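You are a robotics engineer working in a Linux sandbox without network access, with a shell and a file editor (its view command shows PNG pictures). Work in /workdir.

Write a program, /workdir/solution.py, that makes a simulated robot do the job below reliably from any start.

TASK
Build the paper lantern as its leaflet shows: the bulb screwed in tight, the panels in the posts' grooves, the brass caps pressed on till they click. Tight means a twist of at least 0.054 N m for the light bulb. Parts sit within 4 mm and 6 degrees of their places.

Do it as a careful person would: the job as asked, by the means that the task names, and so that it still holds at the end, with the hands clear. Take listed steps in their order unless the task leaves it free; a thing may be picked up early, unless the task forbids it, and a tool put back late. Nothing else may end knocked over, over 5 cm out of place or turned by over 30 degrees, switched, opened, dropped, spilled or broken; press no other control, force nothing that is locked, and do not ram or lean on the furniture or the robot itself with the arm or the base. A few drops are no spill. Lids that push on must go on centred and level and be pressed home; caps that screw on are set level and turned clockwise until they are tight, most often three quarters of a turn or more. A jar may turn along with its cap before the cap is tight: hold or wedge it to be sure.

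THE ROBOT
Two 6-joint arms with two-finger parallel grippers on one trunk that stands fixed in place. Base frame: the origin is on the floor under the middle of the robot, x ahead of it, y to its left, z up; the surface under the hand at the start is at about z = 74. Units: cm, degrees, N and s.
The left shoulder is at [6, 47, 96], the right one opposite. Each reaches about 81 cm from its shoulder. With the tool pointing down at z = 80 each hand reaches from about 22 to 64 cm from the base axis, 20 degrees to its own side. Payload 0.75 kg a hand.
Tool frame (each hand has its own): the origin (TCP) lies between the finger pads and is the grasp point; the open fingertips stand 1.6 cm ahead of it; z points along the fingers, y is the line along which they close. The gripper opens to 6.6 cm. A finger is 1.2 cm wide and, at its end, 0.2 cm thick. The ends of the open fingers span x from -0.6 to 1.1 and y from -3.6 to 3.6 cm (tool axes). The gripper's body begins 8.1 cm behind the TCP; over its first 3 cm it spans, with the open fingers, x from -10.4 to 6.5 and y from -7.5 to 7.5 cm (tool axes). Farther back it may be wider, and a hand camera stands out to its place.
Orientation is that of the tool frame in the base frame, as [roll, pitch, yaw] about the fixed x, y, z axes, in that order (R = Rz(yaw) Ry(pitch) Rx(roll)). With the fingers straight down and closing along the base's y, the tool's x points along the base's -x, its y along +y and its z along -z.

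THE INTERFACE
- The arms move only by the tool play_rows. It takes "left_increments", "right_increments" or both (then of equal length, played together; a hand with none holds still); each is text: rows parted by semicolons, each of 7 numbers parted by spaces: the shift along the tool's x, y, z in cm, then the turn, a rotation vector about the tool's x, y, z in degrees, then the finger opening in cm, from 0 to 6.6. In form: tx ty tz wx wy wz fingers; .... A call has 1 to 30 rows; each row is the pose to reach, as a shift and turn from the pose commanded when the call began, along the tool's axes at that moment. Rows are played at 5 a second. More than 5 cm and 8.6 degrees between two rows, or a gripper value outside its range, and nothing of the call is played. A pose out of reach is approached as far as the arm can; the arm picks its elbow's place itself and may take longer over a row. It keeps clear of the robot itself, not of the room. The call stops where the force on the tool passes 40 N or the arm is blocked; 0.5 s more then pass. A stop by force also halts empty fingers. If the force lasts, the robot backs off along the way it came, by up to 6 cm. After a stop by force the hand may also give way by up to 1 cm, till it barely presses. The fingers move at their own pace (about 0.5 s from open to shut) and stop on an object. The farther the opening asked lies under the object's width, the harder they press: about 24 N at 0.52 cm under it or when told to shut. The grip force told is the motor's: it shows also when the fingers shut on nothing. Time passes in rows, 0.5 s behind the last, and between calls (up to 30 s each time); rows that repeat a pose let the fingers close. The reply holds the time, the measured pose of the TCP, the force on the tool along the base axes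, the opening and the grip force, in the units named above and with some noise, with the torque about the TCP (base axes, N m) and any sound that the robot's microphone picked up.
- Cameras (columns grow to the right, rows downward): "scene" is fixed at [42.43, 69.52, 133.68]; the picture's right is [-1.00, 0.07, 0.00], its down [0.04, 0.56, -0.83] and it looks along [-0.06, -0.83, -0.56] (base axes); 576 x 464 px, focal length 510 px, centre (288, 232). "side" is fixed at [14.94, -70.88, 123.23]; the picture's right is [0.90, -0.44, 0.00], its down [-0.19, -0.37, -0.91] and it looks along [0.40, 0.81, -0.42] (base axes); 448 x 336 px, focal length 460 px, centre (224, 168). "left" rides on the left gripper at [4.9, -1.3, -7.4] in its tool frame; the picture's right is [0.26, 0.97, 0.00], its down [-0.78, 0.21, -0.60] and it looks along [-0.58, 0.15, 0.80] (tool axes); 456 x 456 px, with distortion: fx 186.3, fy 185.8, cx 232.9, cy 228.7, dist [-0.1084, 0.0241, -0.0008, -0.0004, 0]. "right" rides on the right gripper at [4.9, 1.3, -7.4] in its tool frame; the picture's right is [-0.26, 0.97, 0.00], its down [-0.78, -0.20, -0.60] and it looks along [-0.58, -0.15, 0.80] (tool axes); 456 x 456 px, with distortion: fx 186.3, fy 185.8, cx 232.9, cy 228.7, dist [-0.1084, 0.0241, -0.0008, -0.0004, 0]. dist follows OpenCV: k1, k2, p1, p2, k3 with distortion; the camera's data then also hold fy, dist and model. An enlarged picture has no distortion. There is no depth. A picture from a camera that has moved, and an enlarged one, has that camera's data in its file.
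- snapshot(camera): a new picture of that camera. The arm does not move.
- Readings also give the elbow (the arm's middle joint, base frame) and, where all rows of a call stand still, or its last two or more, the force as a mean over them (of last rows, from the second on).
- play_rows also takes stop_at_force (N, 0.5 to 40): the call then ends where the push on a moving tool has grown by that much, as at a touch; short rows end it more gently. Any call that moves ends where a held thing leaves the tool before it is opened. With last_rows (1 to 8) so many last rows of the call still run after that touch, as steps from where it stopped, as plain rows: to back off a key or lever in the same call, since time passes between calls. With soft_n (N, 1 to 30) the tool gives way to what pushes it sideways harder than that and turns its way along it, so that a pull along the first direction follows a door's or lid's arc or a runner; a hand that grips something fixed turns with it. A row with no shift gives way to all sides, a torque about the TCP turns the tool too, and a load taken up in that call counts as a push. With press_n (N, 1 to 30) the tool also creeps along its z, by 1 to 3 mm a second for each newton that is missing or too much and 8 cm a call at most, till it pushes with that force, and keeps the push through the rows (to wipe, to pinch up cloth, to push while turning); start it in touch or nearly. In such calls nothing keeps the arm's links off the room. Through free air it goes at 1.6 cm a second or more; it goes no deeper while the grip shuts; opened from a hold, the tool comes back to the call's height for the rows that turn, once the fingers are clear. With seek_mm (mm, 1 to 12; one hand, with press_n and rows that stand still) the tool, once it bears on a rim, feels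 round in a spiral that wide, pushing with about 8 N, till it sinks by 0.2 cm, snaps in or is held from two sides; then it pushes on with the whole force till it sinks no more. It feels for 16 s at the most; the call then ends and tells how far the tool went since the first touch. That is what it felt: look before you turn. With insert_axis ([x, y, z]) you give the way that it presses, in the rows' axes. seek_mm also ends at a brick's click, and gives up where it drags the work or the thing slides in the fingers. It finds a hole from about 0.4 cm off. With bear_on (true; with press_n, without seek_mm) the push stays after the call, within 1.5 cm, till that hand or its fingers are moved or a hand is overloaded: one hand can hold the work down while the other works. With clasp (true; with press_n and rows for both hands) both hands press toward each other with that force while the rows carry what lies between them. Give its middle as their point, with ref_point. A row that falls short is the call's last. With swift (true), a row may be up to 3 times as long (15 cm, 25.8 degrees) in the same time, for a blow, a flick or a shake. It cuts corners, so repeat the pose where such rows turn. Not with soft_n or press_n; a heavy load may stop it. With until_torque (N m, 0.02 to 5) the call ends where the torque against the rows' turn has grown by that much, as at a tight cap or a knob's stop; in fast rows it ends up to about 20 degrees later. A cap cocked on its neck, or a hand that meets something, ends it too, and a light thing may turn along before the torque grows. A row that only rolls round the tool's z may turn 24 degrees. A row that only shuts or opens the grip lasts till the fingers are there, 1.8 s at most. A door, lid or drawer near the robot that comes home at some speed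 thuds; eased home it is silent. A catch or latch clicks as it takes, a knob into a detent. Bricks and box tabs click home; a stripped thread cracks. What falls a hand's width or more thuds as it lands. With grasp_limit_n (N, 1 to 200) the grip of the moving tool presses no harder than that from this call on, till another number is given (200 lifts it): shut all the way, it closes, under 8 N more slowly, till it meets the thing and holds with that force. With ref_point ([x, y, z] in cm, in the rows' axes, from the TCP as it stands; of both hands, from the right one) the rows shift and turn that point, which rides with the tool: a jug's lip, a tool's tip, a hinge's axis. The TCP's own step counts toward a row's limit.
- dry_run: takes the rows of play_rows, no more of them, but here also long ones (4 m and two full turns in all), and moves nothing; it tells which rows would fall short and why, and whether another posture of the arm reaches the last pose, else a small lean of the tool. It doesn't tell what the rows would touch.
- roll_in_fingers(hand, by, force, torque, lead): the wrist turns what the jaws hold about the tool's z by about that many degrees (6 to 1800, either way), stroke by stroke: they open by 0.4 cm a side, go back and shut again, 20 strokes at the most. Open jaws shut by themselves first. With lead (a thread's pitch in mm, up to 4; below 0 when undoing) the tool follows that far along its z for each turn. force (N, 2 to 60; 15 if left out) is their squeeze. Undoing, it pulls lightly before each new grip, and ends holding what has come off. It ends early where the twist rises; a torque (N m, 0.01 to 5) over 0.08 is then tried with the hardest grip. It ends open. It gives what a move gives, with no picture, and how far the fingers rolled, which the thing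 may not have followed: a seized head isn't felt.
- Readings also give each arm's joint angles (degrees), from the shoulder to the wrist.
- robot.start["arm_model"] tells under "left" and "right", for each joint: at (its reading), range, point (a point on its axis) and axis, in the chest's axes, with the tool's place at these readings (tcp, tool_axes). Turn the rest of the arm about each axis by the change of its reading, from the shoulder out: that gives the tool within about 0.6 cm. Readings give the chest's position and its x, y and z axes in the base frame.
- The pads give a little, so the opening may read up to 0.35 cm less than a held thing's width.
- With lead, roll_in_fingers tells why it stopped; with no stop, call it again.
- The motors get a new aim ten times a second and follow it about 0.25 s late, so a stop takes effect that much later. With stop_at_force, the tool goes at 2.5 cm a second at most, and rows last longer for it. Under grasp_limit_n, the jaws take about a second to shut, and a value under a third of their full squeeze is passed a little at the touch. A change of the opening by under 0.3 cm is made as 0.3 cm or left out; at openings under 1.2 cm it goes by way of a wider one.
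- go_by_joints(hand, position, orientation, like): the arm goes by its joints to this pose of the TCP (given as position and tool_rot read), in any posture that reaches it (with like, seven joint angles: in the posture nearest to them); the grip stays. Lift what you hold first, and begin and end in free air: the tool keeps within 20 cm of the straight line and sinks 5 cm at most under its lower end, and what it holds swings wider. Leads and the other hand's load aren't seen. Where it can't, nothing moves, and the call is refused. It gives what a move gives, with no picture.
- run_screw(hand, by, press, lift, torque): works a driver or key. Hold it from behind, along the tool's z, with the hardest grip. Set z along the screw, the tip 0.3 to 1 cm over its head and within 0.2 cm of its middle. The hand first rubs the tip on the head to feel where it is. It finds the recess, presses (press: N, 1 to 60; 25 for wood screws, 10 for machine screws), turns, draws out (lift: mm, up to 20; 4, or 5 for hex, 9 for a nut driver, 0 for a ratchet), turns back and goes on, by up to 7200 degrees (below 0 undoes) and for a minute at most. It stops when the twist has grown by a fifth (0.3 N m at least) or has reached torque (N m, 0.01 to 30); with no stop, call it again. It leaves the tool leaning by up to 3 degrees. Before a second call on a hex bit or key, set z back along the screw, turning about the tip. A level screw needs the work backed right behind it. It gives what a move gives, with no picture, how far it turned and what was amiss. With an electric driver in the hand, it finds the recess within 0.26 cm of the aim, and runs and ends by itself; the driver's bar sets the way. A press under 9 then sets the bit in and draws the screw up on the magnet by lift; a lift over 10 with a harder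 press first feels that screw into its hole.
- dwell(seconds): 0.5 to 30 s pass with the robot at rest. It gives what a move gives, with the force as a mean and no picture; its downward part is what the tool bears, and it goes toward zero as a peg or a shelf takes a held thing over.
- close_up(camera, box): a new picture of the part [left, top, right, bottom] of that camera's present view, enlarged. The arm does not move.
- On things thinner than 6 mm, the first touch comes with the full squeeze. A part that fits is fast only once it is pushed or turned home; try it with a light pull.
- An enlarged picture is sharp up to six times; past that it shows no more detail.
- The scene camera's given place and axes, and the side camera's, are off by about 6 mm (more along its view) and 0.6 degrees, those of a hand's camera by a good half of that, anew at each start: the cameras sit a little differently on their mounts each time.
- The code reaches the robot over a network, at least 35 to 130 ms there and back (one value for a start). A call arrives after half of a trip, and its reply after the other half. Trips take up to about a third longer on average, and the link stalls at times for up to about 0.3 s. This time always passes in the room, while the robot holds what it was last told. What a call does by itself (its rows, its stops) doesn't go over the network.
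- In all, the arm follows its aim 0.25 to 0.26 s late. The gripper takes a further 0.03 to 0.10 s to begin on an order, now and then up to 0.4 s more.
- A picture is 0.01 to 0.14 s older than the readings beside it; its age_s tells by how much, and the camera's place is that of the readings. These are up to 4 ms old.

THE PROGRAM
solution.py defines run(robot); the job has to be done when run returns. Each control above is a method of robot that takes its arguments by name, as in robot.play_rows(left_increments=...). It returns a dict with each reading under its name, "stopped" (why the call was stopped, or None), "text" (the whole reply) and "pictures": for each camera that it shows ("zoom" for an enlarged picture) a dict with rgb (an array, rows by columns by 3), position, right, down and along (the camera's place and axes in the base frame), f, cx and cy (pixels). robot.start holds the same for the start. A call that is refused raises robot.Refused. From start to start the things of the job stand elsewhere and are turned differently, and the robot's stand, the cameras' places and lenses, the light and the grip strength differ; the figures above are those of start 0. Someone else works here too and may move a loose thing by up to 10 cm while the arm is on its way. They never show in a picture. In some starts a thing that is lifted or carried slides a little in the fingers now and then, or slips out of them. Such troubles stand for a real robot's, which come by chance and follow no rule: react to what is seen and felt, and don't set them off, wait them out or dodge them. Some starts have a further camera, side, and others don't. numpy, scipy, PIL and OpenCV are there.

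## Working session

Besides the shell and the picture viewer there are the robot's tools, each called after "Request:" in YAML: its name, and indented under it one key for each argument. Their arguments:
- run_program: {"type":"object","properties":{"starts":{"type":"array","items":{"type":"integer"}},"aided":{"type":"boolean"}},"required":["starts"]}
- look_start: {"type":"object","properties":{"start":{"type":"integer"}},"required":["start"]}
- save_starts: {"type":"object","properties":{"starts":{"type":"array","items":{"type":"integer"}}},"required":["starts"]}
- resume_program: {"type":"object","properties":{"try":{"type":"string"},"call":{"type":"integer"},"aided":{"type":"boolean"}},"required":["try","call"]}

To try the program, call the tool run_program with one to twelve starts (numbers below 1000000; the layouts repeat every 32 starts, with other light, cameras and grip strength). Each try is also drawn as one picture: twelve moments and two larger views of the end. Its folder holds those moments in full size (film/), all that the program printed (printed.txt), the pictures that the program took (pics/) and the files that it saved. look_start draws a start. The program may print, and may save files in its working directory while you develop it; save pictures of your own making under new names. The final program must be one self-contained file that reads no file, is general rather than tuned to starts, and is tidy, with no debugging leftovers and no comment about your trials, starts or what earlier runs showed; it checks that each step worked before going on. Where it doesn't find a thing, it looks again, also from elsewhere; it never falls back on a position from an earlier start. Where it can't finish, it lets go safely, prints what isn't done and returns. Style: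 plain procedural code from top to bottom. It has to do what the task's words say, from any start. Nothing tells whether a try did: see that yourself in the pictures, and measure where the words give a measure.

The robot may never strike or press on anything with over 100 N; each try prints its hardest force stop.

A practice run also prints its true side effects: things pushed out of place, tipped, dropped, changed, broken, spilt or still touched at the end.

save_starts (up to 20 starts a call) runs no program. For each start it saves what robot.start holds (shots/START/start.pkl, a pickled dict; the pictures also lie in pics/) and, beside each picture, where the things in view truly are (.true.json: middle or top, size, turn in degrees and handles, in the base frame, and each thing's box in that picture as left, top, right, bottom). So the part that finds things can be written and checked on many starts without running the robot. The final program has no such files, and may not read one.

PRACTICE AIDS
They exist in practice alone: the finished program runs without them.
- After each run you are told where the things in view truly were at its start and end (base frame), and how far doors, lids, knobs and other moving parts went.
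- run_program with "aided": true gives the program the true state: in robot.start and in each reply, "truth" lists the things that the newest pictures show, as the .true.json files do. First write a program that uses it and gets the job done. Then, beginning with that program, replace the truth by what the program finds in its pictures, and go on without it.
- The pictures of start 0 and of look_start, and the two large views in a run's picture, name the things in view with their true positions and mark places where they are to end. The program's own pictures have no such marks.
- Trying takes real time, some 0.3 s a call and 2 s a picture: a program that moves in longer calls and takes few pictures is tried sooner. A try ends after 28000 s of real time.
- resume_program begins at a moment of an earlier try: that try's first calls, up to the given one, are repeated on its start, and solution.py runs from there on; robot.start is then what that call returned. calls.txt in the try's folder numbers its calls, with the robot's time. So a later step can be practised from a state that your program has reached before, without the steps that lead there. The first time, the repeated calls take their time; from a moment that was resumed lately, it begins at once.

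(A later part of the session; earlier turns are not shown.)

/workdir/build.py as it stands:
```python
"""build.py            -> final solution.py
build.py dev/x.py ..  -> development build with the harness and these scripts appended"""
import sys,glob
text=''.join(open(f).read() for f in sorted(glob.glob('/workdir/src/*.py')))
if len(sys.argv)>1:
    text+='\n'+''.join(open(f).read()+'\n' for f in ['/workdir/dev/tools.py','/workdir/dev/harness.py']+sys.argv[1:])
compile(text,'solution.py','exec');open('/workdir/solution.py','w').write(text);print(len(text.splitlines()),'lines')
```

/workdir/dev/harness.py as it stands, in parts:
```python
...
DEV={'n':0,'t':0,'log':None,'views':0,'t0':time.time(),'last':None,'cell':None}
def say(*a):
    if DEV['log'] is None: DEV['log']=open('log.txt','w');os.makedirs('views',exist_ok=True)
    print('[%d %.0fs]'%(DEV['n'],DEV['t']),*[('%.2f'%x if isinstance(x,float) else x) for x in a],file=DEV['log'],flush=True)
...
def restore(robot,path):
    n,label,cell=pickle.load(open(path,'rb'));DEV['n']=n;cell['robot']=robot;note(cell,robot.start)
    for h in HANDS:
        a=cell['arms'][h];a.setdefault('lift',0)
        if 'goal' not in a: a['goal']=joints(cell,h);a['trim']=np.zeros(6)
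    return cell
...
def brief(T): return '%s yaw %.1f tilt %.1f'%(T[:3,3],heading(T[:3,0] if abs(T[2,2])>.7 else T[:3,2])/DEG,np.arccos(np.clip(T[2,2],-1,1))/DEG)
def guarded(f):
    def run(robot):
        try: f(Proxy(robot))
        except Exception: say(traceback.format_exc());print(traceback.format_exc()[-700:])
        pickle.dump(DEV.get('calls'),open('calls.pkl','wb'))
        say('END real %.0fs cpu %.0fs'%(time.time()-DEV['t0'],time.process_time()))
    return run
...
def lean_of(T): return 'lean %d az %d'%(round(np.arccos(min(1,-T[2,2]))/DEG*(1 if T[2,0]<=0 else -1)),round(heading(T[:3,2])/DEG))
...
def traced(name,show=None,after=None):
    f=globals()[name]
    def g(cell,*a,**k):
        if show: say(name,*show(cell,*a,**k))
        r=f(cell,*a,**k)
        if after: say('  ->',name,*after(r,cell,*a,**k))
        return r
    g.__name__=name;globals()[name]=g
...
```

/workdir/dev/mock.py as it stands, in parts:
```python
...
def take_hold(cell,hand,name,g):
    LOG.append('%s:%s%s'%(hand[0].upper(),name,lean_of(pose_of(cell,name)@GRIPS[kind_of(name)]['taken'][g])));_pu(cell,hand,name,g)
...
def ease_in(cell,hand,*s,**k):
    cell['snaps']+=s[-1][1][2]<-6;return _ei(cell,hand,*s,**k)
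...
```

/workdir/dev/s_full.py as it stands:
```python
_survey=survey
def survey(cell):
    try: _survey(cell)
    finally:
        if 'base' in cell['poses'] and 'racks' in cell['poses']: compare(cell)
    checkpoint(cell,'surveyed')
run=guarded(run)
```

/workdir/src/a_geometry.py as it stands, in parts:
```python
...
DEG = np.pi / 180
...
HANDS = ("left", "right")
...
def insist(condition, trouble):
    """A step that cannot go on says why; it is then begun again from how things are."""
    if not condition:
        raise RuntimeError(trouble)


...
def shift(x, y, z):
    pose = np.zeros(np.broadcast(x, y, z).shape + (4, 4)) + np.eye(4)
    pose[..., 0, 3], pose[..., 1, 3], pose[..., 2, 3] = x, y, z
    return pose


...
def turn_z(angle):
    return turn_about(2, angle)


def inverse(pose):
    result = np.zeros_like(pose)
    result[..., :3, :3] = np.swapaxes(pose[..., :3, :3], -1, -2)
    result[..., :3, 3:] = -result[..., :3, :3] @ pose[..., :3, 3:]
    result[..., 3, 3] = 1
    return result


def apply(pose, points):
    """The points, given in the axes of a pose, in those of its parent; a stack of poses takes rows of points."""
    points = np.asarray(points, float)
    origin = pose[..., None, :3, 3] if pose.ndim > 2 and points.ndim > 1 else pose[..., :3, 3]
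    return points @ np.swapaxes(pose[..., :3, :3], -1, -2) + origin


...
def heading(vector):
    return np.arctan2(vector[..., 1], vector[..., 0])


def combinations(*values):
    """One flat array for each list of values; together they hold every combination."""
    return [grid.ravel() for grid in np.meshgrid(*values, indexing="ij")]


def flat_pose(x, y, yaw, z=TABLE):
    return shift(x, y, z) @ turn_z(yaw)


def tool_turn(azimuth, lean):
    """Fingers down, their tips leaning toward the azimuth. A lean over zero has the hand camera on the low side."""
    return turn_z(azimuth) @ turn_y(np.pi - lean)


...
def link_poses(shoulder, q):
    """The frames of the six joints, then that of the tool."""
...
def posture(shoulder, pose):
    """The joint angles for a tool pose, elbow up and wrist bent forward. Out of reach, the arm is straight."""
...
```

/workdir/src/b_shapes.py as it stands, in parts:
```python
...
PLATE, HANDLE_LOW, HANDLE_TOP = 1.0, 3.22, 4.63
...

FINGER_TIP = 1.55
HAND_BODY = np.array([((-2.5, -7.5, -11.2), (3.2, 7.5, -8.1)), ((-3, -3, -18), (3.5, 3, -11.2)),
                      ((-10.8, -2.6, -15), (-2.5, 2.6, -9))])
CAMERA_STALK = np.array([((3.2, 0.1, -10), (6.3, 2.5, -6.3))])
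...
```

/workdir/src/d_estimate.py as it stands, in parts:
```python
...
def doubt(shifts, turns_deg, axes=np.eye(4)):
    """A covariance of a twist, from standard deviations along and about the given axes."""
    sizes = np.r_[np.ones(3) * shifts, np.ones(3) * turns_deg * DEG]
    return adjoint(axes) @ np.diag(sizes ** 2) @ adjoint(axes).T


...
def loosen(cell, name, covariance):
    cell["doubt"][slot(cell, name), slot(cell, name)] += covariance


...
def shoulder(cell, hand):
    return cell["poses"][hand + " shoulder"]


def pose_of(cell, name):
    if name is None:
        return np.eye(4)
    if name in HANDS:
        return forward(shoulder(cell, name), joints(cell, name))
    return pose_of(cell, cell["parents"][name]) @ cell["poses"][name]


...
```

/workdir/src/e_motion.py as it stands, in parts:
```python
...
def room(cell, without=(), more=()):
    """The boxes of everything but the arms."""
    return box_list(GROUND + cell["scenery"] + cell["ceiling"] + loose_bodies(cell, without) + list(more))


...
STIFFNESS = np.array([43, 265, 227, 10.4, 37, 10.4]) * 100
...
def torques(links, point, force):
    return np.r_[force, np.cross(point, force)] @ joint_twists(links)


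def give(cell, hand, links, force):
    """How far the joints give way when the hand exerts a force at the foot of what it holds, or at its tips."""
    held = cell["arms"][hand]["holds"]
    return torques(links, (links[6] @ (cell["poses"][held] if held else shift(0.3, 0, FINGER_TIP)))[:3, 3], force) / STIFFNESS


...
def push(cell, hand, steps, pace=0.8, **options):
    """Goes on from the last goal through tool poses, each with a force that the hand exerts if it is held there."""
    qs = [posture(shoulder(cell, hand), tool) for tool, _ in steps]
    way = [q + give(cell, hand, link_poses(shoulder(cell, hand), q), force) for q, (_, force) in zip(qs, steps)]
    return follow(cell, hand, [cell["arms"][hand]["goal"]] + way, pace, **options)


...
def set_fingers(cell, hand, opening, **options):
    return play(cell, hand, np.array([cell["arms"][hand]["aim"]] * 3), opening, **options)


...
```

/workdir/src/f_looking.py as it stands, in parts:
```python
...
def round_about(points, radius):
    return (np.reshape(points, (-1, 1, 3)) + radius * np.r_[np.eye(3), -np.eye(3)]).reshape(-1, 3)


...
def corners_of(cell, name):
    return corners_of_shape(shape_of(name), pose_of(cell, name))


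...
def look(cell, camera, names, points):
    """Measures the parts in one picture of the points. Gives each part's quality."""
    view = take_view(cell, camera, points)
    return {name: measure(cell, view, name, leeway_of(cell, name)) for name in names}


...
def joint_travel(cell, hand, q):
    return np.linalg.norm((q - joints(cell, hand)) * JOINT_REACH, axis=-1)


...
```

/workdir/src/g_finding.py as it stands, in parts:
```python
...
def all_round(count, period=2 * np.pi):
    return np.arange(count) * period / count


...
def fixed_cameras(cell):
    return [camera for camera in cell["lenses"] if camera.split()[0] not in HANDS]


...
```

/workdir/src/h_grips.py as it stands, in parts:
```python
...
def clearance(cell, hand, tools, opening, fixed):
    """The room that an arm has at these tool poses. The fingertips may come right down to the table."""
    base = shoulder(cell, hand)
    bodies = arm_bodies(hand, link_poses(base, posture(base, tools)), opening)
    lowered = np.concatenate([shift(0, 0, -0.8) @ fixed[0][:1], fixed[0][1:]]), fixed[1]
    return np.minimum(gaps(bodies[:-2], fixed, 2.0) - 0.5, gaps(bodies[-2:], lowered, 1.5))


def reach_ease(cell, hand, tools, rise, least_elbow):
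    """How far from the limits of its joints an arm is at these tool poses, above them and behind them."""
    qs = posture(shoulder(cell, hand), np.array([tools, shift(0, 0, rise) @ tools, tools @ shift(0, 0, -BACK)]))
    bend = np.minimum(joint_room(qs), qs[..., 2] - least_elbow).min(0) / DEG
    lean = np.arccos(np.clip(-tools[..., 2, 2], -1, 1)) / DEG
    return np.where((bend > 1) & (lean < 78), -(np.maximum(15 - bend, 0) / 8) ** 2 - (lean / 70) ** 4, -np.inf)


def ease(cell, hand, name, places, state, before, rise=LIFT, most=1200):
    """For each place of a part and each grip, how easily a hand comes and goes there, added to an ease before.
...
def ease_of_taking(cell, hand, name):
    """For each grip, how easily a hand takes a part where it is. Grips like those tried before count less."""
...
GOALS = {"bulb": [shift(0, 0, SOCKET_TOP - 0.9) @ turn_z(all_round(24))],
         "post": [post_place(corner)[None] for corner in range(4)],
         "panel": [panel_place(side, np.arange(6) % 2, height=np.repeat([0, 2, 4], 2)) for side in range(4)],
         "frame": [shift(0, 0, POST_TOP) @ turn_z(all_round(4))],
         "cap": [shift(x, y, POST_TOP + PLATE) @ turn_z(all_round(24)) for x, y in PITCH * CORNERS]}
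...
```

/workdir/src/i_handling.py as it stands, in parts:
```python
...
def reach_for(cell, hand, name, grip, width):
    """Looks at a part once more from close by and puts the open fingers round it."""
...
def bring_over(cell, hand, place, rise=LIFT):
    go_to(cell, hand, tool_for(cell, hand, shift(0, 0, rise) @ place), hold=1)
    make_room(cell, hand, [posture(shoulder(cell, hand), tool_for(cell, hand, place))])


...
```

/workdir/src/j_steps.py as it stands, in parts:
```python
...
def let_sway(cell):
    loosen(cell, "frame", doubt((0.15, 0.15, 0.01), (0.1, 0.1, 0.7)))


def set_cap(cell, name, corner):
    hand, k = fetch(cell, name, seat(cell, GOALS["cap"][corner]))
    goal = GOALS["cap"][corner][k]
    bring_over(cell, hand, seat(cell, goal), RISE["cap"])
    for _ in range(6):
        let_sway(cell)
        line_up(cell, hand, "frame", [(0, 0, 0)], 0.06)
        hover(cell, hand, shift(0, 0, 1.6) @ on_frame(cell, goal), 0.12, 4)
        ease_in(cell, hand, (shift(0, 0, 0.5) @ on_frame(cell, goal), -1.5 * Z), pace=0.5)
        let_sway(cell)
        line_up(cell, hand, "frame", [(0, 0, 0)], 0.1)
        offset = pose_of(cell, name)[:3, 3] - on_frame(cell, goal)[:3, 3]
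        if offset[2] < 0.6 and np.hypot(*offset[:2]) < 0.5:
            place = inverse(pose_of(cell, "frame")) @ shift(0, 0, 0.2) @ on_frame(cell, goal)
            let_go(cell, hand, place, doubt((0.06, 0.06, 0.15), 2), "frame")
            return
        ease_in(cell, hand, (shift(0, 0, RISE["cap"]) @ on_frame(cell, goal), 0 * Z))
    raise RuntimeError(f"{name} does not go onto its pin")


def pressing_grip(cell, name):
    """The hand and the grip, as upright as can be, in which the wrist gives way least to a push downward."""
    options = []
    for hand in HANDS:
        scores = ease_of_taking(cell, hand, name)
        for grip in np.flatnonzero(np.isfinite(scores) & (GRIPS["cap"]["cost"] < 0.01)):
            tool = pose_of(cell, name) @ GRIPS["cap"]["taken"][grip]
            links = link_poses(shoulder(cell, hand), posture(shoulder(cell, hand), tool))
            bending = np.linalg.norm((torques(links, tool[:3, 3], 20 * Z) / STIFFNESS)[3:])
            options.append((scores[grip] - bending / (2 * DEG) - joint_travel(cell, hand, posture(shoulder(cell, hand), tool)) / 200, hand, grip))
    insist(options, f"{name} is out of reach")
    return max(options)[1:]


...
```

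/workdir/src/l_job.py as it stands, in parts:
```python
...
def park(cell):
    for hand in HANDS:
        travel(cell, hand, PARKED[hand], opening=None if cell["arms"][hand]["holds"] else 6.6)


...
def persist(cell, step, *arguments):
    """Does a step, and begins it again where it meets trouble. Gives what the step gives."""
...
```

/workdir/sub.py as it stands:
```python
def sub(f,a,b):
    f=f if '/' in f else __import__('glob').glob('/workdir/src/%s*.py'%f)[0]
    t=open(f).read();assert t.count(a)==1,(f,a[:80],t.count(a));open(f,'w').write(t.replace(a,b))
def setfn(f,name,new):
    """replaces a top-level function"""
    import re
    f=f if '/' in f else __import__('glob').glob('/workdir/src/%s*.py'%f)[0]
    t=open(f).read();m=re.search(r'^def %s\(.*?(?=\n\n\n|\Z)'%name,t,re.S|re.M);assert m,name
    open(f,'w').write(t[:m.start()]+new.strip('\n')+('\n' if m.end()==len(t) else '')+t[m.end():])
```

```bash
cd /workdir && cat > /tmp/ed10.py <<'E'
import sys;sys.path.insert(0,'/workdir')
from sub import *
import re
s=open('src/j_steps.py').read()
a=s.index('def pressing_grip')
s=s[:a]+'''def pressing_pose(cell, name):
    """The hand and its pose, with the fingertips on top of a cap, in which the wrist gives way least to a push."""
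    azimuth, lean = combinations(all_round(12), np.arange(-30, 41, 10) * DEG)
    top = apply(pose_of(cell, name), 2.5 * Z)
    tools, options = shift(*top) @ tool_turn(azimuth, lean) @ shift(*-TIPS), []
    for hand in HANDS:
        qs = posture(shoulder(cell, hand), tools)
        scores = reach_ease(cell, hand, tools, 1.5, 25 * DEG) - (lean / (20 * DEG)) ** 2 - joint_travel(cell, hand, qs) / 200
        for k in np.flatnonzero(np.isfinite(scores) & (clearance(cell, hand, tools, 1.2, room(cell, [name])) > 0.5)):
            bending = (torques(link_poses(shoulder(cell, hand), qs[k]), top, 20 * Z) / STIFFNESS)[3:]
            options.append((scores[k] - np.linalg.norm(bending) / (2 * DEG), hand, k))
    insist(options, f"{name} is out of reach")
    return max(options)[1], tools[max(options)[2]]


def press_cap(cell, name):
    """Presses on a cap with the fingertips, harder step by step and without drifting, till it snaps home."""
    if not cell["snaps"]:
        hand, tool = pressing_pose(cell, name)
        grip = inverse(pose_of(cell, name)) @ tool
        let_sway(cell)
        reach_for(cell, hand, name, shift(0, 0, 1) @ grip, 0.5)
        set_fingers(cell, hand, 0.8)
        tool = pose_of(cell, name) @ grip
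        push(cell, hand, [(tool, -2 * Z)], 0.5)
        rest, against = apply(pose_of(cell, hand), TIPS), np.zeros(3)
        for force in range(5, 33, 3):
            stopped = push(cell, hand, [(shift(*against) @ tool, -force * Z)], 0.6)["stopped"]
            drift = apply(pose_of(cell, hand), TIPS) - rest
            if cell["snaps"] or stopped or drift[2] < -0.9:
                break
            against -= drift * (1, 1, 0)
        push(cell, hand, [(tool, -Z), (shift(0, 0, 3) @ tool, 0 * Z)], 1.0)
    insist(cell["snaps"], f"{name} has not clicked")
    cell["poses"][name][2, 3] = PLATE
'''
open('src/j_steps.py','w').write(s)
sub('j_','''    goal = GOALS["cap"][corner][k]
    bring_over(''','''    goal, cell["snaps"] = GOALS["cap"][corner][k], 0
    bring_over(''')
sub('b_','FINGER_TIP = 1.55\n','FINGER_TIP = 1.55\nTIPS = np.array([0.3, 0, FINGER_TIP])\n')
sub('e_','''(links[6] @ (cell["poses"][held] if held else shift(0.3, 0, FINGER_TIP)))[:3, 3]''','''apply(links[6], cell["poses"][held][:3, 3] if held else TIPS)''')
E
python3 /tmp/ed10.py && cat > dev/e11.py <<'E'
exec(open('/workdir/dev/s_full.py').read())
traced('push',None,lambda r,c,h,s,*a,**k:('tips mm',((apply(pose_of(c,h),TIPS)-apply(s[-1][0],TIPS))*10).round(1),apply(pose_of(c,h),TIPS),'F',s[-1][1],'read',c['arms'][h]['force'],'w',c['arms'][h]['width'],lean_of(pose_of(c,h))))
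def caps(robot):
    cell=restore(robot,'/workdir/runs/026_start3/cp_0576.pkl');cell['snaps']=0
    persist(cell,press_cap,'cap 4')
    persist(cell,fit_next,'cap');persist(cell,press_cap,list(cell["fitted"].values())[-1]);park(cell)
def turning(robot):
    cell=restore(robot,'/workdir/runs/026_start0/cp_0084.pkl')
    def see(h):
        loosen(cell,'base',doubt((.3,.3,.1),(1.5,1.5,8)))
        for cam in fixed_cameras(cell): look(cell,cam,['base'],round_about(corners_of(cell,'base'),2))
        say('base',brief(pose_of(cell,'base')),'hand yaw %.1f'%(heading(pose_of(cell,h)[:3,1])/DEG),'tq',DEV['calls'][-1][3][h+'_ft_torque'],'w',cell['arms'][h]['width'])
    start=pose_of(cell,'base');start=flat_pose(*start[:2,3],heading(start[:3,0]),start[2,3])
    h='left';path=np.array([start@turn_z(a*DEG) for a in (-20,0,20)]+[shift(-3,2,0)@start])
    sc=ease(cell,h,'base',path,'taken',ease_of_taking(cell,h,'base'),.5).min(0);g=np.argmax(sc);say(sc[g])
    take_hold(cell,h,'base',g)
    def move(dx,dy,da,lift):
        P=pose_of(cell,'base');P=flat_pose(P[0,3]+dx,P[1,3]+dy,heading(P[:3,0])+da*DEG,start[2,3])
        say('--- move',dx,dy,da,'lift',lift);ease_in(cell,h,(P,lift*Z),pace=.8);see(h)
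    for lift,da in((3,15),(5,-15),(7,15),(9,-15)): move(0,0,0,lift);move(0,0,da,lift)
    move(-3,2,0,7)
    for lift,da in((7,8),(7,-8),(5,8),(5,-8),(3,8)): move(0,0,da,lift)
    move(3,-2,-10,3);move(-3,2,10,3)
def run(robot): (caps if robot.start['time_s']>900 else turning)(robot)
run=guarded(run)
E
python3 build.py dev/e11.py && head -3 dev/e10.py
```

```text
2767 lines
@guarded
def run(robot):
    cell=restore(robot,'/workdir/runs/021_start0/cp_0455.pkl')
```

Request:
resume_program:
  try: "026_start0"
  call: 84

```text
start 0: the program ran to its end; ended at 239 s after 53 calls; force stops 0; side effects: lantern base is still touched; picture: runs/027_start0/film.png
truly, at the start (base frame, cm): lantern base middle [49.4, 0.5, 76.4], turned 94.0 degrees; lantern post middle [35.5, 23.3, 82.8], turned -90.0 degrees; lantern post middle [35.5, 18.1, 82.8], turned 90.0 degrees; lantern post middle [35.5, 12.9, 82.8], turned 0.0 degrees; lantern post middle [35.5, 7.7, 82.8], turned -90.0 degrees; paper panel middle [47.3, 20.0, 81.1], turned -90.0 degrees; paper panel middle [51.7, 20.0, 81.1], turned -90.0 degrees; paper panel middle [55.3, 20.0, 81.1], turned -90.0 degrees; paper panel middle [59.7, 20.0, 81.1], turned -90.0 degrees; lantern top frame middle [54.3, -17.5, 76.3], turned -88.0 degrees; light bulb middle [41.3, -21.4, 75.5], turned 72.0 degrees; brass post cap middle [32.6, 1.3, 74.8], turned -7.0 degrees; brass post cap middle [42.9, 22.5, 74.8], turned 21.0 degrees; brass post cap middle [29.8, -8.8, 74.8], turned 36.0 degrees; brass post cap middle [62.2, -6.9, 74.8], turned -163.0 degrees; yellow valve middle [36.6, -29.3, 78.2], turned -90.0 degrees
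truly, at the end (base frame, cm): lantern base middle [48.9, 2.2, 76.4], turned 107.0 degrees; lantern post middle [35.5, 23.3, 82.8], turned -90.0 degrees; lantern post middle [35.5, 18.1, 82.8], turned 90.0 degrees; lantern post middle [35.5, 12.9, 82.8], turned 0.0 degrees; lantern post middle [35.5, 7.7, 82.8], turned -90.0 degrees; paper panel middle [47.3, 20.0, 81.1], turned -90.0 degrees; paper panel middle [51.7, 20.0, 81.1], turned -90.0 degrees; paper panel middle [55.3, 20.0, 81.1], turned -90.0 degrees; paper panel middle [59.7, 20.0, 81.1], turned -90.0 degrees; lantern top frame middle [54.3, -17.5, 76.3], turned -88.0 degrees; light bulb middle [41.3, -21.4, 75.5], turned 72.0 degrees; brass post cap middle [32.6, 1.3, 74.8], turned -7.0 degrees; brass post cap middle [42.9, 22.5, 74.8], turned 21.0 degrees; brass post cap middle [29.8, -8.8, 74.8], turned 36.0 degrees; brass post cap middle [62.2, -6.9, 74.8], turned -163.0 degrees; lantern leaflet middle [78.2, -9.4, 87.3], turned -99.0 degrees
```

```bash
cd /workdir && ./lg 027 | cut -c1-150
```

```text
== /workdir/runs/027_start0/log.txt
[84 0s] -1.55
[89 191s] --- move 0 0 0 lift 3
[90 192s]   -> push tips mm [-0.2 -0.1  0.1] [50.31  0.64 77.34] F [0. 0. 3.] read [-11.7  11.3  -3.3] w 3.14 lean 15 az -41
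[90 192s]   -> ease_in mm [0.1 0.1 0.1] deg [-0.  -0.2 -0.1] F [0. 0. 3.] read [-11.7  11.3  -3.3]
[92 192s] base [50.03  1.01 73.95] yaw 93.9 tilt 0.5 hand yaw 48.5 tq [-0.32, 0.0, -0.04] w 3.14
[92 192s] --- move 0 0 15 lift 3
[93 195s]   -> push tips mm [-0.4 -0.6  0.7] [50.36  0.71 77.42] F [0. 0. 3.] read [-1.1  1.4 -2.3] w 3.17 lean 15 az -27
[93 195s]   -> ease_in mm [-0.4  0.2  0.7] deg [-0.5 -0.1 -1.2] F [0. 0. 3.] read [-1.1  1.4 -2.3]
[95 195s]    see 95 side base q0.65 n306 s4 WIDER [-0.13  0.17 -0.19] [ 1.3  1.  -1.6]
[95 195s] base [50.01  1.18 73.88] yaw 95.0 tilt 0.2 hand yaw 62.3 tq [0.01, 0.07, -0.18] w 3.17
[95 195s] --- move 0 0 0 lift 5
[96 197s]   -> push tips mm [ 0.5 -0.4 -0.4] [50.4   0.69 77.46] F [0. 0. 5.] read [ -3.    2.3 -11.4] w 3.17 lean 16 az -27
[96 197s]   -> ease_in mm [-0.5 -0.7 -0.5] deg [-0.4  0.  -0.1] F [0. 0. 5.] read [ -3.    2.3 -11.4]
[98 197s] base [50.05  1.02 74.02] yaw 94.7 tilt 0.3 hand yaw 62.2 tq [-0.13, 0.04, 0.02] w 3.17
[98 197s] --- move 0 0 -15 lift 5
[99 201s]   -> push tips mm [ 1.9 -0.8  1. ] [50.52  0.55 77.51] F [0. 0. 5.] read [ 10.4 -11.1  -6.4] w 3.14 lean 16 az -41
[99 201s]   -> ease_in mm [-0.5 -2.3  1. ] deg [-0.5  0.1  0.8] F [0. 0. 5.] read [ 10.4 -11.1  -6.4]
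[100 201s]    see 100 scene base q0.71 n343 s3 WIDER [-0.08  0.19 -0.17] [ 0.6 -0.1 12.7]
[101 201s] base [50.04  0.99 73.98] yaw 93.5 tilt 0.0 hand yaw 47.9 tq [-0.03, -0.01, 0.05] w 3.14
[101 201s] --- move 0 0 0 lift 7
[102 203s]   -> push tips mm [ 3.3 -2.4  6.3] [50.8   0.28 78.12] F [0. 0. 7.] read [ -2.6   4.8 -12.1] w 3.04 lean 17 az -41
[102 203s]   -> ease_in mm [-3.  -3.5  6.2] deg [-0.6  0.6 -0.2] F [0. 0. 7.] read [ -2.6   4.8 -12.1]
[104 203s] base [50.46  0.72 74.42] yaw 102.4 tilt 1.9 hand yaw 47.7 tq [-0.15, -0.17, 0.14] w 3.04
[104 203s] --- move 0 0 15 lift 7
[105 206s]   -> push tips mm [2.6 1.2 1.2] [51.3   0.46 77.78] F [0. 0. 7.] read [-12.8  15.1  -6.4] w 3.04 lean 15 az -26
[105 206s]   -> ease_in mm [-0.2 -3.2  1.2] deg [-0.5  0.1 -0.2] F [0. 0. 7.] read [-12.8  15.1  -6.4]
[107 206s] base [50.75  0.88 74.03] yaw 116.7 tilt 0.0 hand yaw 62.5 tq [-0.1, -0.15, -0.01] w 3.04
[107 206s] --- move 0 0 0 lift 9
[108 208s]   -> push tips mm [ 4.7 -1.6  2. ] [51.77  0.34 77.91] F [0. 0. 9.] read [ 15.1 -16.5 -13.1] w 3.04 lean 16 az -25
[108 208s]   -> ease_in mm [-4.1 -4.2  1.9] deg [-1.   0.9 -0.1] F [0. 0. 9.] read [ 15.1 -16.5 -13.1]
[110 208s] base [51.29  0.8  74.14] yaw 116.6 tilt 0.9 hand yaw 62.5 tq [0.09, 0.21, 0.04] w 3.04
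[110 208s] --- move 0 0 -15 lift 9
[111 212s]   -> push tips mm [ 2.7 -1.2  0.8] [51.96  0.11 77.82] F [0. 0. 9.] read [ 13.4 -14.8  -7.9] w 3.04 lean 17 az -40
[111 212s]   -> ease_in mm [-2.1 -2.7  0.8] deg [-0.5  0.5  1.3] F [0. 0. 9.] read [ 13.4 -14.8  -7.9]
[113 212s] base [51.49  0.68 73.97] yaw 103.5 tilt 0.4 hand yaw 48.8 tq [0.22, -0.18, 0.2] w 3.04
[113 212s] --- move -3 2 0 lift 7
[114 216s]   -> push tips mm [5.8 0.4 0.7] [49.54  2.18 77.87] F [0. 0. 7.] read [ 14.8 -16.   -9.7] w 3.04 lean 17 az -40
[114 216s]   -> ease_in mm [-1.2 -6.2  0.7] deg [-0.7  0.4  0.3] F [0. 0. 7.] read [ 14.8 -16.   -9.7]
[116 216s] base [49.08  2.71 74.  ] yaw 103.4 tilt 0.2 hand yaw 49.1 tq [0.09, 0.22, 0.06] w 3.04
[116 216s] --- move 0 0 8 lift 7
[117 219s]   -> push tips mm [2.2 1.4 1.4] [49.83  2.42 77.97] F [0. 0. 7.] read [-9.9 12.6 -6.3] w 3.04 lean 18 az -31
[117 219s]   -> ease_in mm [ 0.5 -3.1  1.4] deg [-0.7 -0.  -0.4] F [0. 0. 7.] read [-9.9 12.6 -6.3]
[119 219s] base [49.38  2.87 74.04] yaw 110.6 tilt 0.6 hand yaw 56.8 tq [-0.1, -0.08, -0.02] w 3.04
[119 219s] --- move 0 0 -8 lift 7
[120 222s]   -> push tips mm [ 1.2 -0.9  0. ] [49.91  2.31 77.9 ] F [0. 0. 7.] read [ 3.6 -4.5 -9.5] w 3.04 lean 18 az -41
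[120 222s]   -> ease_in mm [-1.5 -1.  -0. ] deg [-0.2  0.5  0.5] F [0. 0. 7.] read [ 3.6 -4.5 -9.5]
[122 222s] base [49.43  2.83 74.  ] yaw 104.1 tilt 0.2 hand yaw 49.3 tq [-0.04, -0.17, 0.12] w 3.04
[122 222s] --- move 0 0 8 lift 5
[123 225s]   -> push tips mm [0.3 1.  0.7] [50.02  2.5  77.93] F [0. 0. 5.] read [-9.7 10.3 -2.6] w 3.04 lean 19 az -33
[123 225s]   -> ease_in mm [ 0.9 -1.1  0.6] deg [-0.5 -0.1 -1. ] F [0. 0. 5.] read [-9.7 10.3 -2.6]
[125 225s] base [49.54  2.94 74.  ] yaw 110.2 tilt 0.3 hand yaw 56.3 tq [-0.1, 0.2, -0.2] w 3.04
[125 225s] --- move 0 0 -8 lift 5
[126 227s]   -> push tips mm [ 0.5 -2.3  0.2] [50.    2.22 77.93] F [0. 0. 5.] read [ 10.5 -12.1  -7.2] w 3.06 lean 19 az -43
[126 227s]   -> ease_in mm [-2.8  0.2  0.2] deg [0.2 0.6 0.7] F [0. 0. 5.] read [ 10.5 -12.1  -7.2]
[128 227s] base [49.5   2.78 73.99] yaw 106.2 tilt 0.3 hand yaw 49.0 tq [0.3, -0.05, 0.25] w 3.06
[128 227s] --- move 0 0 8 lift 3
[129 230s]   -> push tips mm [-0.2 -1.1  0.7] [50.06  2.21 77.98] F [0. 0. 3.] read [-9.  10.4 -1.6] w 3.05 lean 19 az -35
[129 230s]   -> ease_in mm [-0.6 -0.1  0.7] deg [-0.7 -0.3 -2.2] F [0. 0. 3.] read [-9.  10.4 -1.6]
[131 230s] base [49.51  2.75 74.  ] yaw 106.5 tilt 0.2 hand yaw 54.8 tq [-0.1, -0.02, -0.36] w 3.05
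[131 230s] --- move 3 -2 -10 lift 3
[132 234s]   -> push tips mm [-3.3 -2.6  0.2] [52.65 -0.09 77.95] F [0. 0. 3.] read [-16.1  13.6   0.4] w 3.07 lean 19 az -46
[132 234s]   -> ease_in mm [-2.1  3.7  0.2] deg [ 0.2 -0.2  0.3] F [0. 0. 3.] read [-16.1  13.6   0.4]
[134 234s] base [51.81  0.8  73.99] yaw 106.0 tilt 0.5 hand yaw 45.0 tq [0.06, -0.21, 0.13] w 3.07
[134 234s] --- move -3 2 10 lift 3
[135 239s]   -> push tips mm [4.  0.3 1.2] [50.2   2.21 78.04] F [0. 0. 3.] read [ 13.6 -14.3  -6.7] w 3.04 lean 20 az -36
[135 239s]   -> ease_in mm [-1.7 -4.3  1. ] deg [-0.6  0.3 -0.5] F [0. 0. 3.] read [ 13.6 -14.3  -6.7]
[137 239s] base [49.52  2.76 74.  ] yaw 107.3 tilt 0.3 hand yaw 54.6 tq [0.12, 0.15, -0.07] w 3.04
[137 239s] END real 267s cpu 6s
```

Request:
resume_program:
  try: "026_start3"
  call: 576

```text
start 3: the program ran to its end; ended at 1167 s after 72 calls; force stops 0; side effects: none; picture: runs/028_start3/film.png
truly, at the start (base frame, cm): lantern base middle [53.0, -2.2, 76.4], turned 19.0 degrees; lantern post middle [30.5, 18.3, 82.8], turned -90.0 degrees; lantern post middle [30.5, 13.1, 82.8], turned 90.0 degrees; lantern post middle [30.5, 7.9, 82.8], turned 0.0 degrees; lantern post middle [30.5, 2.7, 82.8], turned -90.0 degrees; paper panel middle [42.3, 15.0, 81.1], turned -90.0 degrees; paper panel middle [46.7, 15.0, 81.1], turned -90.0 degrees; paper panel middle [50.3, 15.0, 81.1], turned -90.0 degrees; paper panel middle [54.7, 15.0, 81.1], turned -90.0 degrees; lantern top frame middle [53.3, -20.4, 76.3], turned -96.0 degrees; light bulb middle [39.3, 2.0, 75.5], turned 54.0 degrees; brass post cap middle [41.7, -17.3, 74.8], turned 153.0 degrees; brass post cap middle [36.2, -12.8, 74.8], turned -29.0 degrees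; brass post cap middle [40.9, -9.5, 74.8], turned 121.0 degrees; brass post cap middle [39.1, -27.0, 74.8], turned 0.0 degrees; yellow valve middle [31.6, -34.3, 78.2], turned -90.0 degrees
truly, at the end (base frame, cm): lantern base middle [40.3, 1.7, 76.4], turned -16.0 degrees; lantern post middle [47.1, 5.4, 83.6], turned 164.0 degrees; lantern post middle [44.0, -5.0, 83.6], turned 74.0 degrees; lantern post middle [36.7, 8.4, 83.6], turned -106.0 degrees; lantern post middle [33.6, -1.9, 83.6], turned -16.0 degrees; paper panel middle [38.8, -3.4, 83.5], turned -17.0 degrees; paper panel middle [45.6, 0.2, 83.5], turned -106.0 degrees; paper panel middle [35.1, 3.2, 83.5], turned -106.0 degrees; paper panel middle [41.9, 6.9, 83.5], turned -16.0 degrees; lantern top frame middle [40.3, 1.8, 92.6], turned -106.0 degrees; light bulb middle [40.3, 1.7, 80.7], turned -75.0 degrees; brass post cap middle [47.0, 5.4, 92.7], turned -89.0 degrees; brass post cap middle [44.0, -5.0, 92.7], turned -102.0 degrees; brass post cap middle [36.7, 8.4, 92.7], turned -119.0 degrees; brass post cap middle [33.6, -2.0, 92.7], turned -168.0 degrees; yellow valve middle [31.6, -34.3, 78.2], turned -90.0 degrees
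```

```bash
cd /workdir && ./lg 028 | cut -c1-170
```

```text
== /workdir/runs/028_start3/log.txt
[576 0s] ===== press_cap cap 4
[584 1053s]   -> push tips mm [ 0.6  0.7 -1. ] [33.7  -2.   93.85] F [-0. -0. -2.] read [ 3.7  6.4 11.2] w 0.86 lean 3 az 17
[585 1054s]   -> push tips mm [-0.5  0.5 -1.4] [33.59 -2.02 93.81] F [-0. -0. -5.] read [-3.2 -4.9  6.7] w 0.87 lean 2 az 15
[586 1055s]   -> push tips mm [-1.6  0.4 -1.6] [33.59 -2.01 93.79] F [-0. -0. -8.] read [-3.3 -7.4  7.5] w 0.89 lean 2 az 17
[587 1056s]   -> push tips mm [-2.4  0.1 -1.8] [33.62 -2.03 93.78] F [ -0.  -0. -11.] read [-2.6 -3.4 12.3] w 0.91 lean 2 az 17
[588 1056s]   -> push tips mm [-2.6  0.4 -2.4] [33.68 -1.97 93.72] F [ -0.  -0. -14.] read [-4.1 -7.3 14.7] w 0.99 lean 2 az 20
[589 1057s]    reply play_rows heard: snap
[589 1057s]   -> push tips mm [-3.2 -0.  -3.8] [33.64 -2.03 93.57] F [ -0.  -0. -17.] read [ 3.2  6.  23.3] w 1.03 lean 2 az 15
[590 1060s]    reply play_rows stopped in row 6 (right hand): the held thing left the tool; the commanded pose is now the measured one
[591 1060s]   -> push tips mm [ -1.4  -1.9 -26.7] [33.51 -2.26 94.29] F [0. 0. 0.] read [-4.5 -8.  -3.1] w 0.74 lean 2 az -10
[591 1060s] CHECKPOINT press_cap 13
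[591 1060s] ===== fit_next cap
[591 1060s] pick_up right cap 1 lean -30 az 121 at [-0.67  0.    0.57] [ 41.71 -10.73  74.85] yaw 121.2 tilt 90.3
[593 1072s]    see 593 right cap 1 q0.86 n163 s3 WIDER [ 0.03  0.14 -0.01] [-8.3 -2.1  0.7]
[598 1079s]   -> line_up None sd 0.140 mm [ 415.  -107.3  793. ] deg [-98.1  44.4  98. ]
[598 1079s]   -> pick_up width 1.60
[598 1079s] put_down right [ 39.4  -17.32  74.89] yaw -30.0 tilt 90.0
[601 1095s]   -> line_up None sd 0.127 mm [ 394.  -173.2  794.2] deg [ 22.7  88.8 -23.4]
[602 1097s]   -> hover mm [-0.4  0.3  0.2] deg [-0.1  0.2  0. ]
[603 1098s]   -> push tips mm [-0.7 -0.7  0.4] [ 40.7  -18.15  74.41] F [-0. -0. -1.] read [-4.1 -5.   7.5] w 1.60 lean -33 az -30
[603 1098s]   -> ease_in mm [-0.5 -0.9 -0.3] deg [ 0.2  0.1 -0.1] F [-0. -0. -1.] read [-4.1 -5.   7.5]
[603 1098s] let_go right cap 1 [ 39.33 -17.38  74.94] yaw -30.2 tilt 90.1 lean -33 az -30
[606 1100s] pick_up right cap 1 lean 47 az 148 at [-0.84  0.    1.83] [ 39.37 -17.29  74.88] yaw -32.0 tilt 87.1
[613 1111s]   -> line_up None sd 0.118 mm [ 393.  -172.5  792.6] deg [ 25.1  87.4 -27.5]
[613 1111s]   -> pick_up width 1.60
[617 1124s]   -> line_up frame sd 0.057 mm [58.  53.2 37.2] deg [ 0.3 -0.5 -0.3]
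[622 1129s]   -> hover mm [ 0.6 -0.2  0.3] deg [-0.1 -0.2  0.1]
[623 1130s]   -> push tips mm [-0.2 -1.4 -3.1] [36.77  8.43 92.35] F [-0.  -0.  -1.5] read [1.6 0.5 2.5] w 1.60 lean -38 az 72
[623 1130s]   -> ease_in mm [-1.5 -0.1 -3.1] deg [ 0.1  0.4 -0.1] F [-0.  -0.  -1.5] read [1.6 0.5 2.5]
[624 1130s]   -> line_up frame sd 0.095 mm [52.9 54.6 11.4] deg [ 0.   3.9 -0.7]
[624 1130s] let_go right cap 1 [36.61  8.1  91.48] yaw 73.4 tilt 3.6 lean -38 az 72
[627 1134s]    see 627 left base q0.66 n113 s1 WIDER [ 0.61 -0.49  0.01] [ 0.  -0.1  0.7]
[628 1134s]    see 628 scene base q0.54 n236 s1 WIDER [-0.63  0.39 -0.01] [ 0.  -0.1 -0.6]
[628 1134s]   -> is_seated cap 1 1 True mm [-0.2 -1.1 -0. ] deg [-0.3  0.  89.8]
[628 1134s] CHECKPOINT fit_next 14
[628 1134s] ===== press_cap cap 1
[640 1155s]   -> push tips mm [0.8 0.3 1.5] [36.73  8.36 93.86] F [-0. -0. -2.] read [ 0.4 -2.1  6.6] w 0.78 lean -1 az 156
[641 1156s]   -> push tips mm [0.8 0.2 1. ] [36.73  8.35 93.82] F [-0. -0. -5.] read [0.1 0.2 9.3] w 0.82 lean -1 az 155
[642 1157s]   -> push tips mm [1.  0.2 0.5] [36.75  8.36 93.77] F [-0. -0. -8.] read [-0.4  0.3 10.7] w 0.86 lean -1 az 151
[643 1158s]   -> push tips mm [1.1 0.3 0.2] [36.74  8.37 93.73] F [ -0.  -0. -11.] read [ 0.5 -0.7 15.2] w 0.91 lean -1 az 150
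[644 1158s]    reply play_rows heard: snap
[644 1158s]   -> push tips mm [ 1.1  1.1 -1.3] [36.74  8.44 93.58] F [ -0.  -0. -14.] read [ 2.8 -4.  18.7] w 0.97 lean -1 az 137
[645 1161s]    reply play_rows stopped in row 6 (left hand): the held thing left the tool; the commanded pose is now the measured one
[646 1162s]   -> push tips mm [ 1.7  0.8 -9.8] [36.83  8.41 95.73] F [0. 0. 0.] read [ 2.5 -2.6  1.2] w 0.72 lean -1 az 124
[646 1162s] CHECKPOINT press_cap 14
[648 1167s] END real 1646s cpu 18s
```

View /workdir/runs/028_start3/film.png

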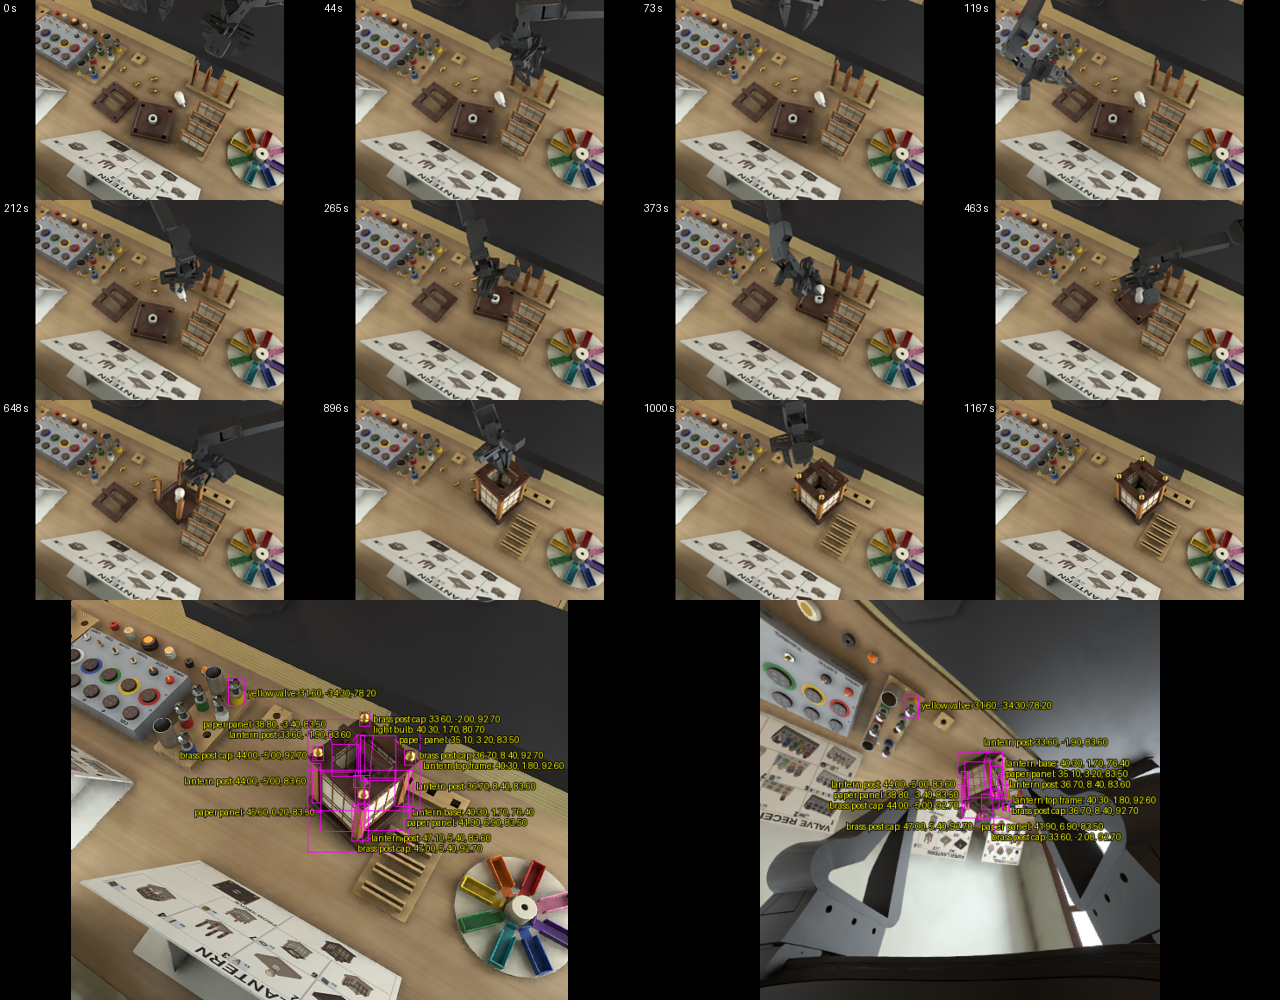

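```bash
cd /workdir
sed -n '1,/^def examine/p' src/g_*
```

```text
# ---------------------------------------------------------------- finding the parts: by colour, then by edges

KIT = ["base", "bulb", "frame"] + [f"{kind} {k}" for kind in ("post", "panel", "cap") for k in (1, 2, 3, 4)]
DARK, ORANGE, BRASS, PALE, WHITE = range(5)
LEAST_MERIT = {"racks": 0.72, "base": 0.8, "frame": 0.8, "bulb": 0.8, "post": 0.8, "cap": 0.92}
LOOKALIKES = {"racks": ["racks"], "base": ["frame"], "frame": ["base"], "bulb": ["base", "panel"], "cap": ["cap"],
              "post": ["post", "panel"]}
LYING = {"cap": shift(-1.35, 0, 0.85) @ turn_y(90 * DEG), "bulb": shift(-3.6, 0, 0.8) @ turn_y(79 * DEG)}


def grid_points(xs, ys, zs):
    return np.stack(combinations(xs, ys, zs), 1).astype(float)


def rim_points(x, y, z):
    points = grid_points(np.linspace(-x, x, 5), np.linspace(-y, y, 5), [z])
    return points[(np.abs(points[:, 0]) == x) | (np.abs(points[:, 1]) == y)]


def all_round(count, period=2 * np.pi):
    return np.arange(count) * period / count


def colour_pattern(kind):
    """How a part may rest on the table, and probes (points, colour, weight) that tell it by its colours.

    The very first point is one that must show its colour.
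    """
    if kind == "base":
        return turn_z(all_round(9, np.pi / 2)), [
            (grid_points([0, -0.8, 0.8], [0, -0.8, 0.8], [4]), PALE, 0.4), (rim_points(6.4, 6.4, 1.6), DARK, 0.7),
            (rim_points(8.8, 8.8, 1.2), DARK, -0.4)]
    if kind == "frame":
        return turn_z(all_round(18, np.pi)), [
            (grid_points([0, -2.5, 2.5], [0], [4]), DARK, 0.3), (rim_points(5.9, 5.9, 0.6), DARK, 0.8),
            (rim_points(7.8, 7.8, 0.5), DARK, -0.4), (grid_points([-2, 2], [-2.4, 0, 2.4], [0]), DARK, -0.25)]
    if kind == "racks":
        slots = [12, 16, 20, 24]
        return turn_z(np.arange(-6, 7, 2) * DEG), [
            (grid_points([0], [2.6, -2.6, 7.8, -7.8], [12, 3, 6, 9, 15, 16.8]), ORANGE, 0.7),
            (grid_points([0], [2.6, -2.6, 7.8, -7.8], [0.5, 18.6]), ORANGE, -0.1),
            (grid_points([-2.4, 0, 2.4], [-10.4, -5.2, 0, 5.2, 10.4], [6, 14]), ORANGE, -0.3),
            (np.r_[grid_points(slots, [2.2, 4.5, 6.8], [13.5]), grid_points(slots, [-0.1, 9.1], [4, 8, 12])], ORANGE, 0.6),
            (grid_points([10, 18, 26], [-1.8, 10.8], [6, 15]), ORANGE, -0.2)]
    if kind == "post":
        return np.r_[turn_z(all_round(60)) @ shift(-8, 0, 0.8) @ turn_y(90 * DEG), turn_z(all_round(6, np.pi / 2))], [
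            (grid_points([0], [0], [8, 0.5, 3, 5.5, 10.5, 13, 15, 16.8]), ORANGE, 1.1),
            (np.r_[grid_points([0], [-2, 2], [1, 5, 10, 15]), grid_points([0], [0], [-1.5])], ORANGE, -0.6)]
    if kind == "bulb":
        return turn_z(all_round(24)) @ LYING[kind], [
            (np.r_[grid_points([0], [0], [3.6, 2.3, 6.6]), grid_points([0], [-1.1, 1.1], [3.6, 5.6])], WHITE, 1.0),
            (np.r_[grid_points([0], [-2.7, 2.7], [2, 5.5]), grid_points([0], [0], [-1, 8.8])], WHITE, -0.6),
            (grid_points([0], [-1.3, 1.3], [0.4]), WHITE, -0.2)]
    return np.r_[turn_z(all_round(24)) @ LYING[kind], [np.eye(4)]], [
        (np.r_[grid_points([0], [0], [1.35, 0.4, 2.3]), grid_points([0], [-0.55, 0.55], [0.25, 1, 1.85])], BRASS, 1.1),
        (np.r_[grid_points([0], [-1.5, 1.5], [0.3, 1.3, 2.3]), grid_points([0], [0], [-0.9, 3.5])], BRASS, -0.6)]


def colour_layers(rgb):
    """Redness, yellowness and brightness, which shade changes little."""
    logs = np.log(cv2.GaussianBlur(rgb, (0, 0), 0.7).astype(np.float32) + 10)
    return np.array([logs[..., 0] - logs[..., 1], logs[..., 1] - logs[..., 2], logs.mean(2)])


def colour_maps(view):
    """For each colour of the kit, how much each pixel has it. They are judged against the wood of the table."""
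    layers = colour_layers(view["rgb"])
    wood = (np.abs(layers[0] - 0.15) < 0.09) & (np.abs(layers[1] - 0.25) < 0.11) & (layers[2] > 4)
    table = np.median(layers[:, wood], axis=1) if wood.mean() > 0.03 else np.array([0.15, 0.25, 4.8])
    red, yellow, bright = layers - table[:, None, None]

    def over(value, softness):
        return np.clip(0.5 + value / softness, 0, 1)

    pale = over(-0.045 - red, 0.05) * over(-0.04 - yellow, 0.07)
    return np.array([
        over(1.1 * red - yellow - 0.1, 0.06) * over(red + 0.125, 0.04) * over(0.07 - yellow, 0.1) * over(0.3 - bright, 0.4),
        over(red - 0.11, 0.07) * over(1.5 * red + 0.08 - yellow, 0.1) * over(yellow, 0.1),
        over(yellow - 1.5 * red - 0.15, 0.12) * over(yellow - 0.14, 0.1),
        pale * over(bright + 0.45, 0.3), pale * over(bright - 0.12, 0.25)])


def covered(cell, view, bodies):
    """Which pixels of an enlarged picture show one of the bodies."""
    pixels = grid_points(np.arange(1, view["size"][0], 3), np.arange(1, view["size"][1], 3), [1])
    ends = np.c_[(pixels[:, :2] - view["centre"]) / view["focal"], pixels[:, 2]] * 300
    hit = np.zeros(len(ends), bool)
    for body, boxes in bodies:
        camera = inverse(body) @ pose_of(cell, view["camera"])
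        hit |= blocked(apply(camera, ends), camera[:3, 3], boxes)
    coarse = hit.reshape(len(range(1, view["size"][0], 3)), -1).T.astype(np.uint8)
    return cv2.resize(coarse, view["size"].tolist(), interpolation=cv2.INTER_NEAREST) > 0


def unexplained_colours(cell, view, kind):
    """The picture's colour maps without the known things that look like a kind of part."""
    known = [(pose_of(cell, name), shape_of(name)["boxes"]) for name in parts(cell, *LOOKALIKES[kind])
             if name not in cell["lost"]]
    known = grown(known, 0.45) + grown(cell["scenery"][:2], 1.5) * (kind != "cap")
    return colour_maps(view) * ~covered(cell, view, known + [(pose, boxes[:1]) for pose, boxes in cell["scenery"][2:]] * (kind == "cap"))


def colour_at(cell, view, colour_map, points):
    """How much of a colour the picture shows at points of the room; nothing where they lie outside it."""
    seen = apply(inverse(pose_of(cell, view["camera"])), points)
    pixels = np.clip(to_pixels(view, seen) + 0.5, 0, view["size"] - 1).astype(int)
    return colour_map[pixels[..., 1], pixels[..., 0]] * inside_picture(view, seen, 0)


def colour_score(cell, view, maps, probes, poses):
    return sum(weight * colour_at(cell, view, maps[colour], apply(poses, points)).mean(-1)
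               for points, colour, weight in probes)


def colour_guesses(cell, view, maps, kind, places):
    """Poses of a part at the places on the table, with how well each suits the picture's colours; best first."""
    rests, probes = colour_pattern(kind)
    middles = np.unique(apply(rests, probes[0][0][0]).round(), axis=0)
    places = places[colour_at(cell, view, maps[probes[0][1]], places[:, None] + middles).max(1) > 0.3]
    scores = np.array([colour_score(cell, view, maps, probes, shift(*places.T) @ rest) for rest in rests])
    rest, place = np.unravel_index(np.argsort(-scores.ravel())[:6000], scores.shape)
    return shift(*places[place].T) @ rests[rest], scores[rest, place], places[place]


def enter_part(cell, camera, name, pose):
    """Enters a part about where a camera shows it."""
    if name == "base" and name in cell["poses"]:
        pose = max(pose @ turn_z(all_round(4)), key=lambda turned: turned[:3, 0] @ cell["poses"][name][:3, 0])
    corners = corners_of_shape(shape_of(name), pose)
    axes, error = inverse(pose) @ shift(*corners.mean(0)), min(0.3 + 0.05 * np.ptp(corners, axis=0).max(), 1.2)
    set_frame(cell, name, pose, doubt((8, 8, 0.02), (0.1, 0.1, 40), axes) + doubt(0.03, 2) * (kind_of(name) in LYING))
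    rows = relation(cell, camera, name)[1]
    near = doubt((error, error, 50), (200, 200, 2 if name == "racks" else 9), axes)
    absorb(cell, rows, rows @ cell["doubt"] @ rows.T + PICTURE_DOUBT, np.linalg.inv(near))
    if kind_of(name) == "post":
        cell["unread"][name] = np.zeros(2)


def fill_racks(cell):
    for name, place in SLOTS.items():
        loose = doubt((0.15, 0.08, 0.03), (2, 0.15, 0.7)) if "panel" in name else doubt((0.08, 0.08, 0.03), (0.5, 0.5, 2))
        set_frame(cell, name, place, loose, "racks")
    cell["unread"] = {post: np.zeros(2) for post in parts(cell, "post")}


def examine(cell, camera, name, guess, spot):
```

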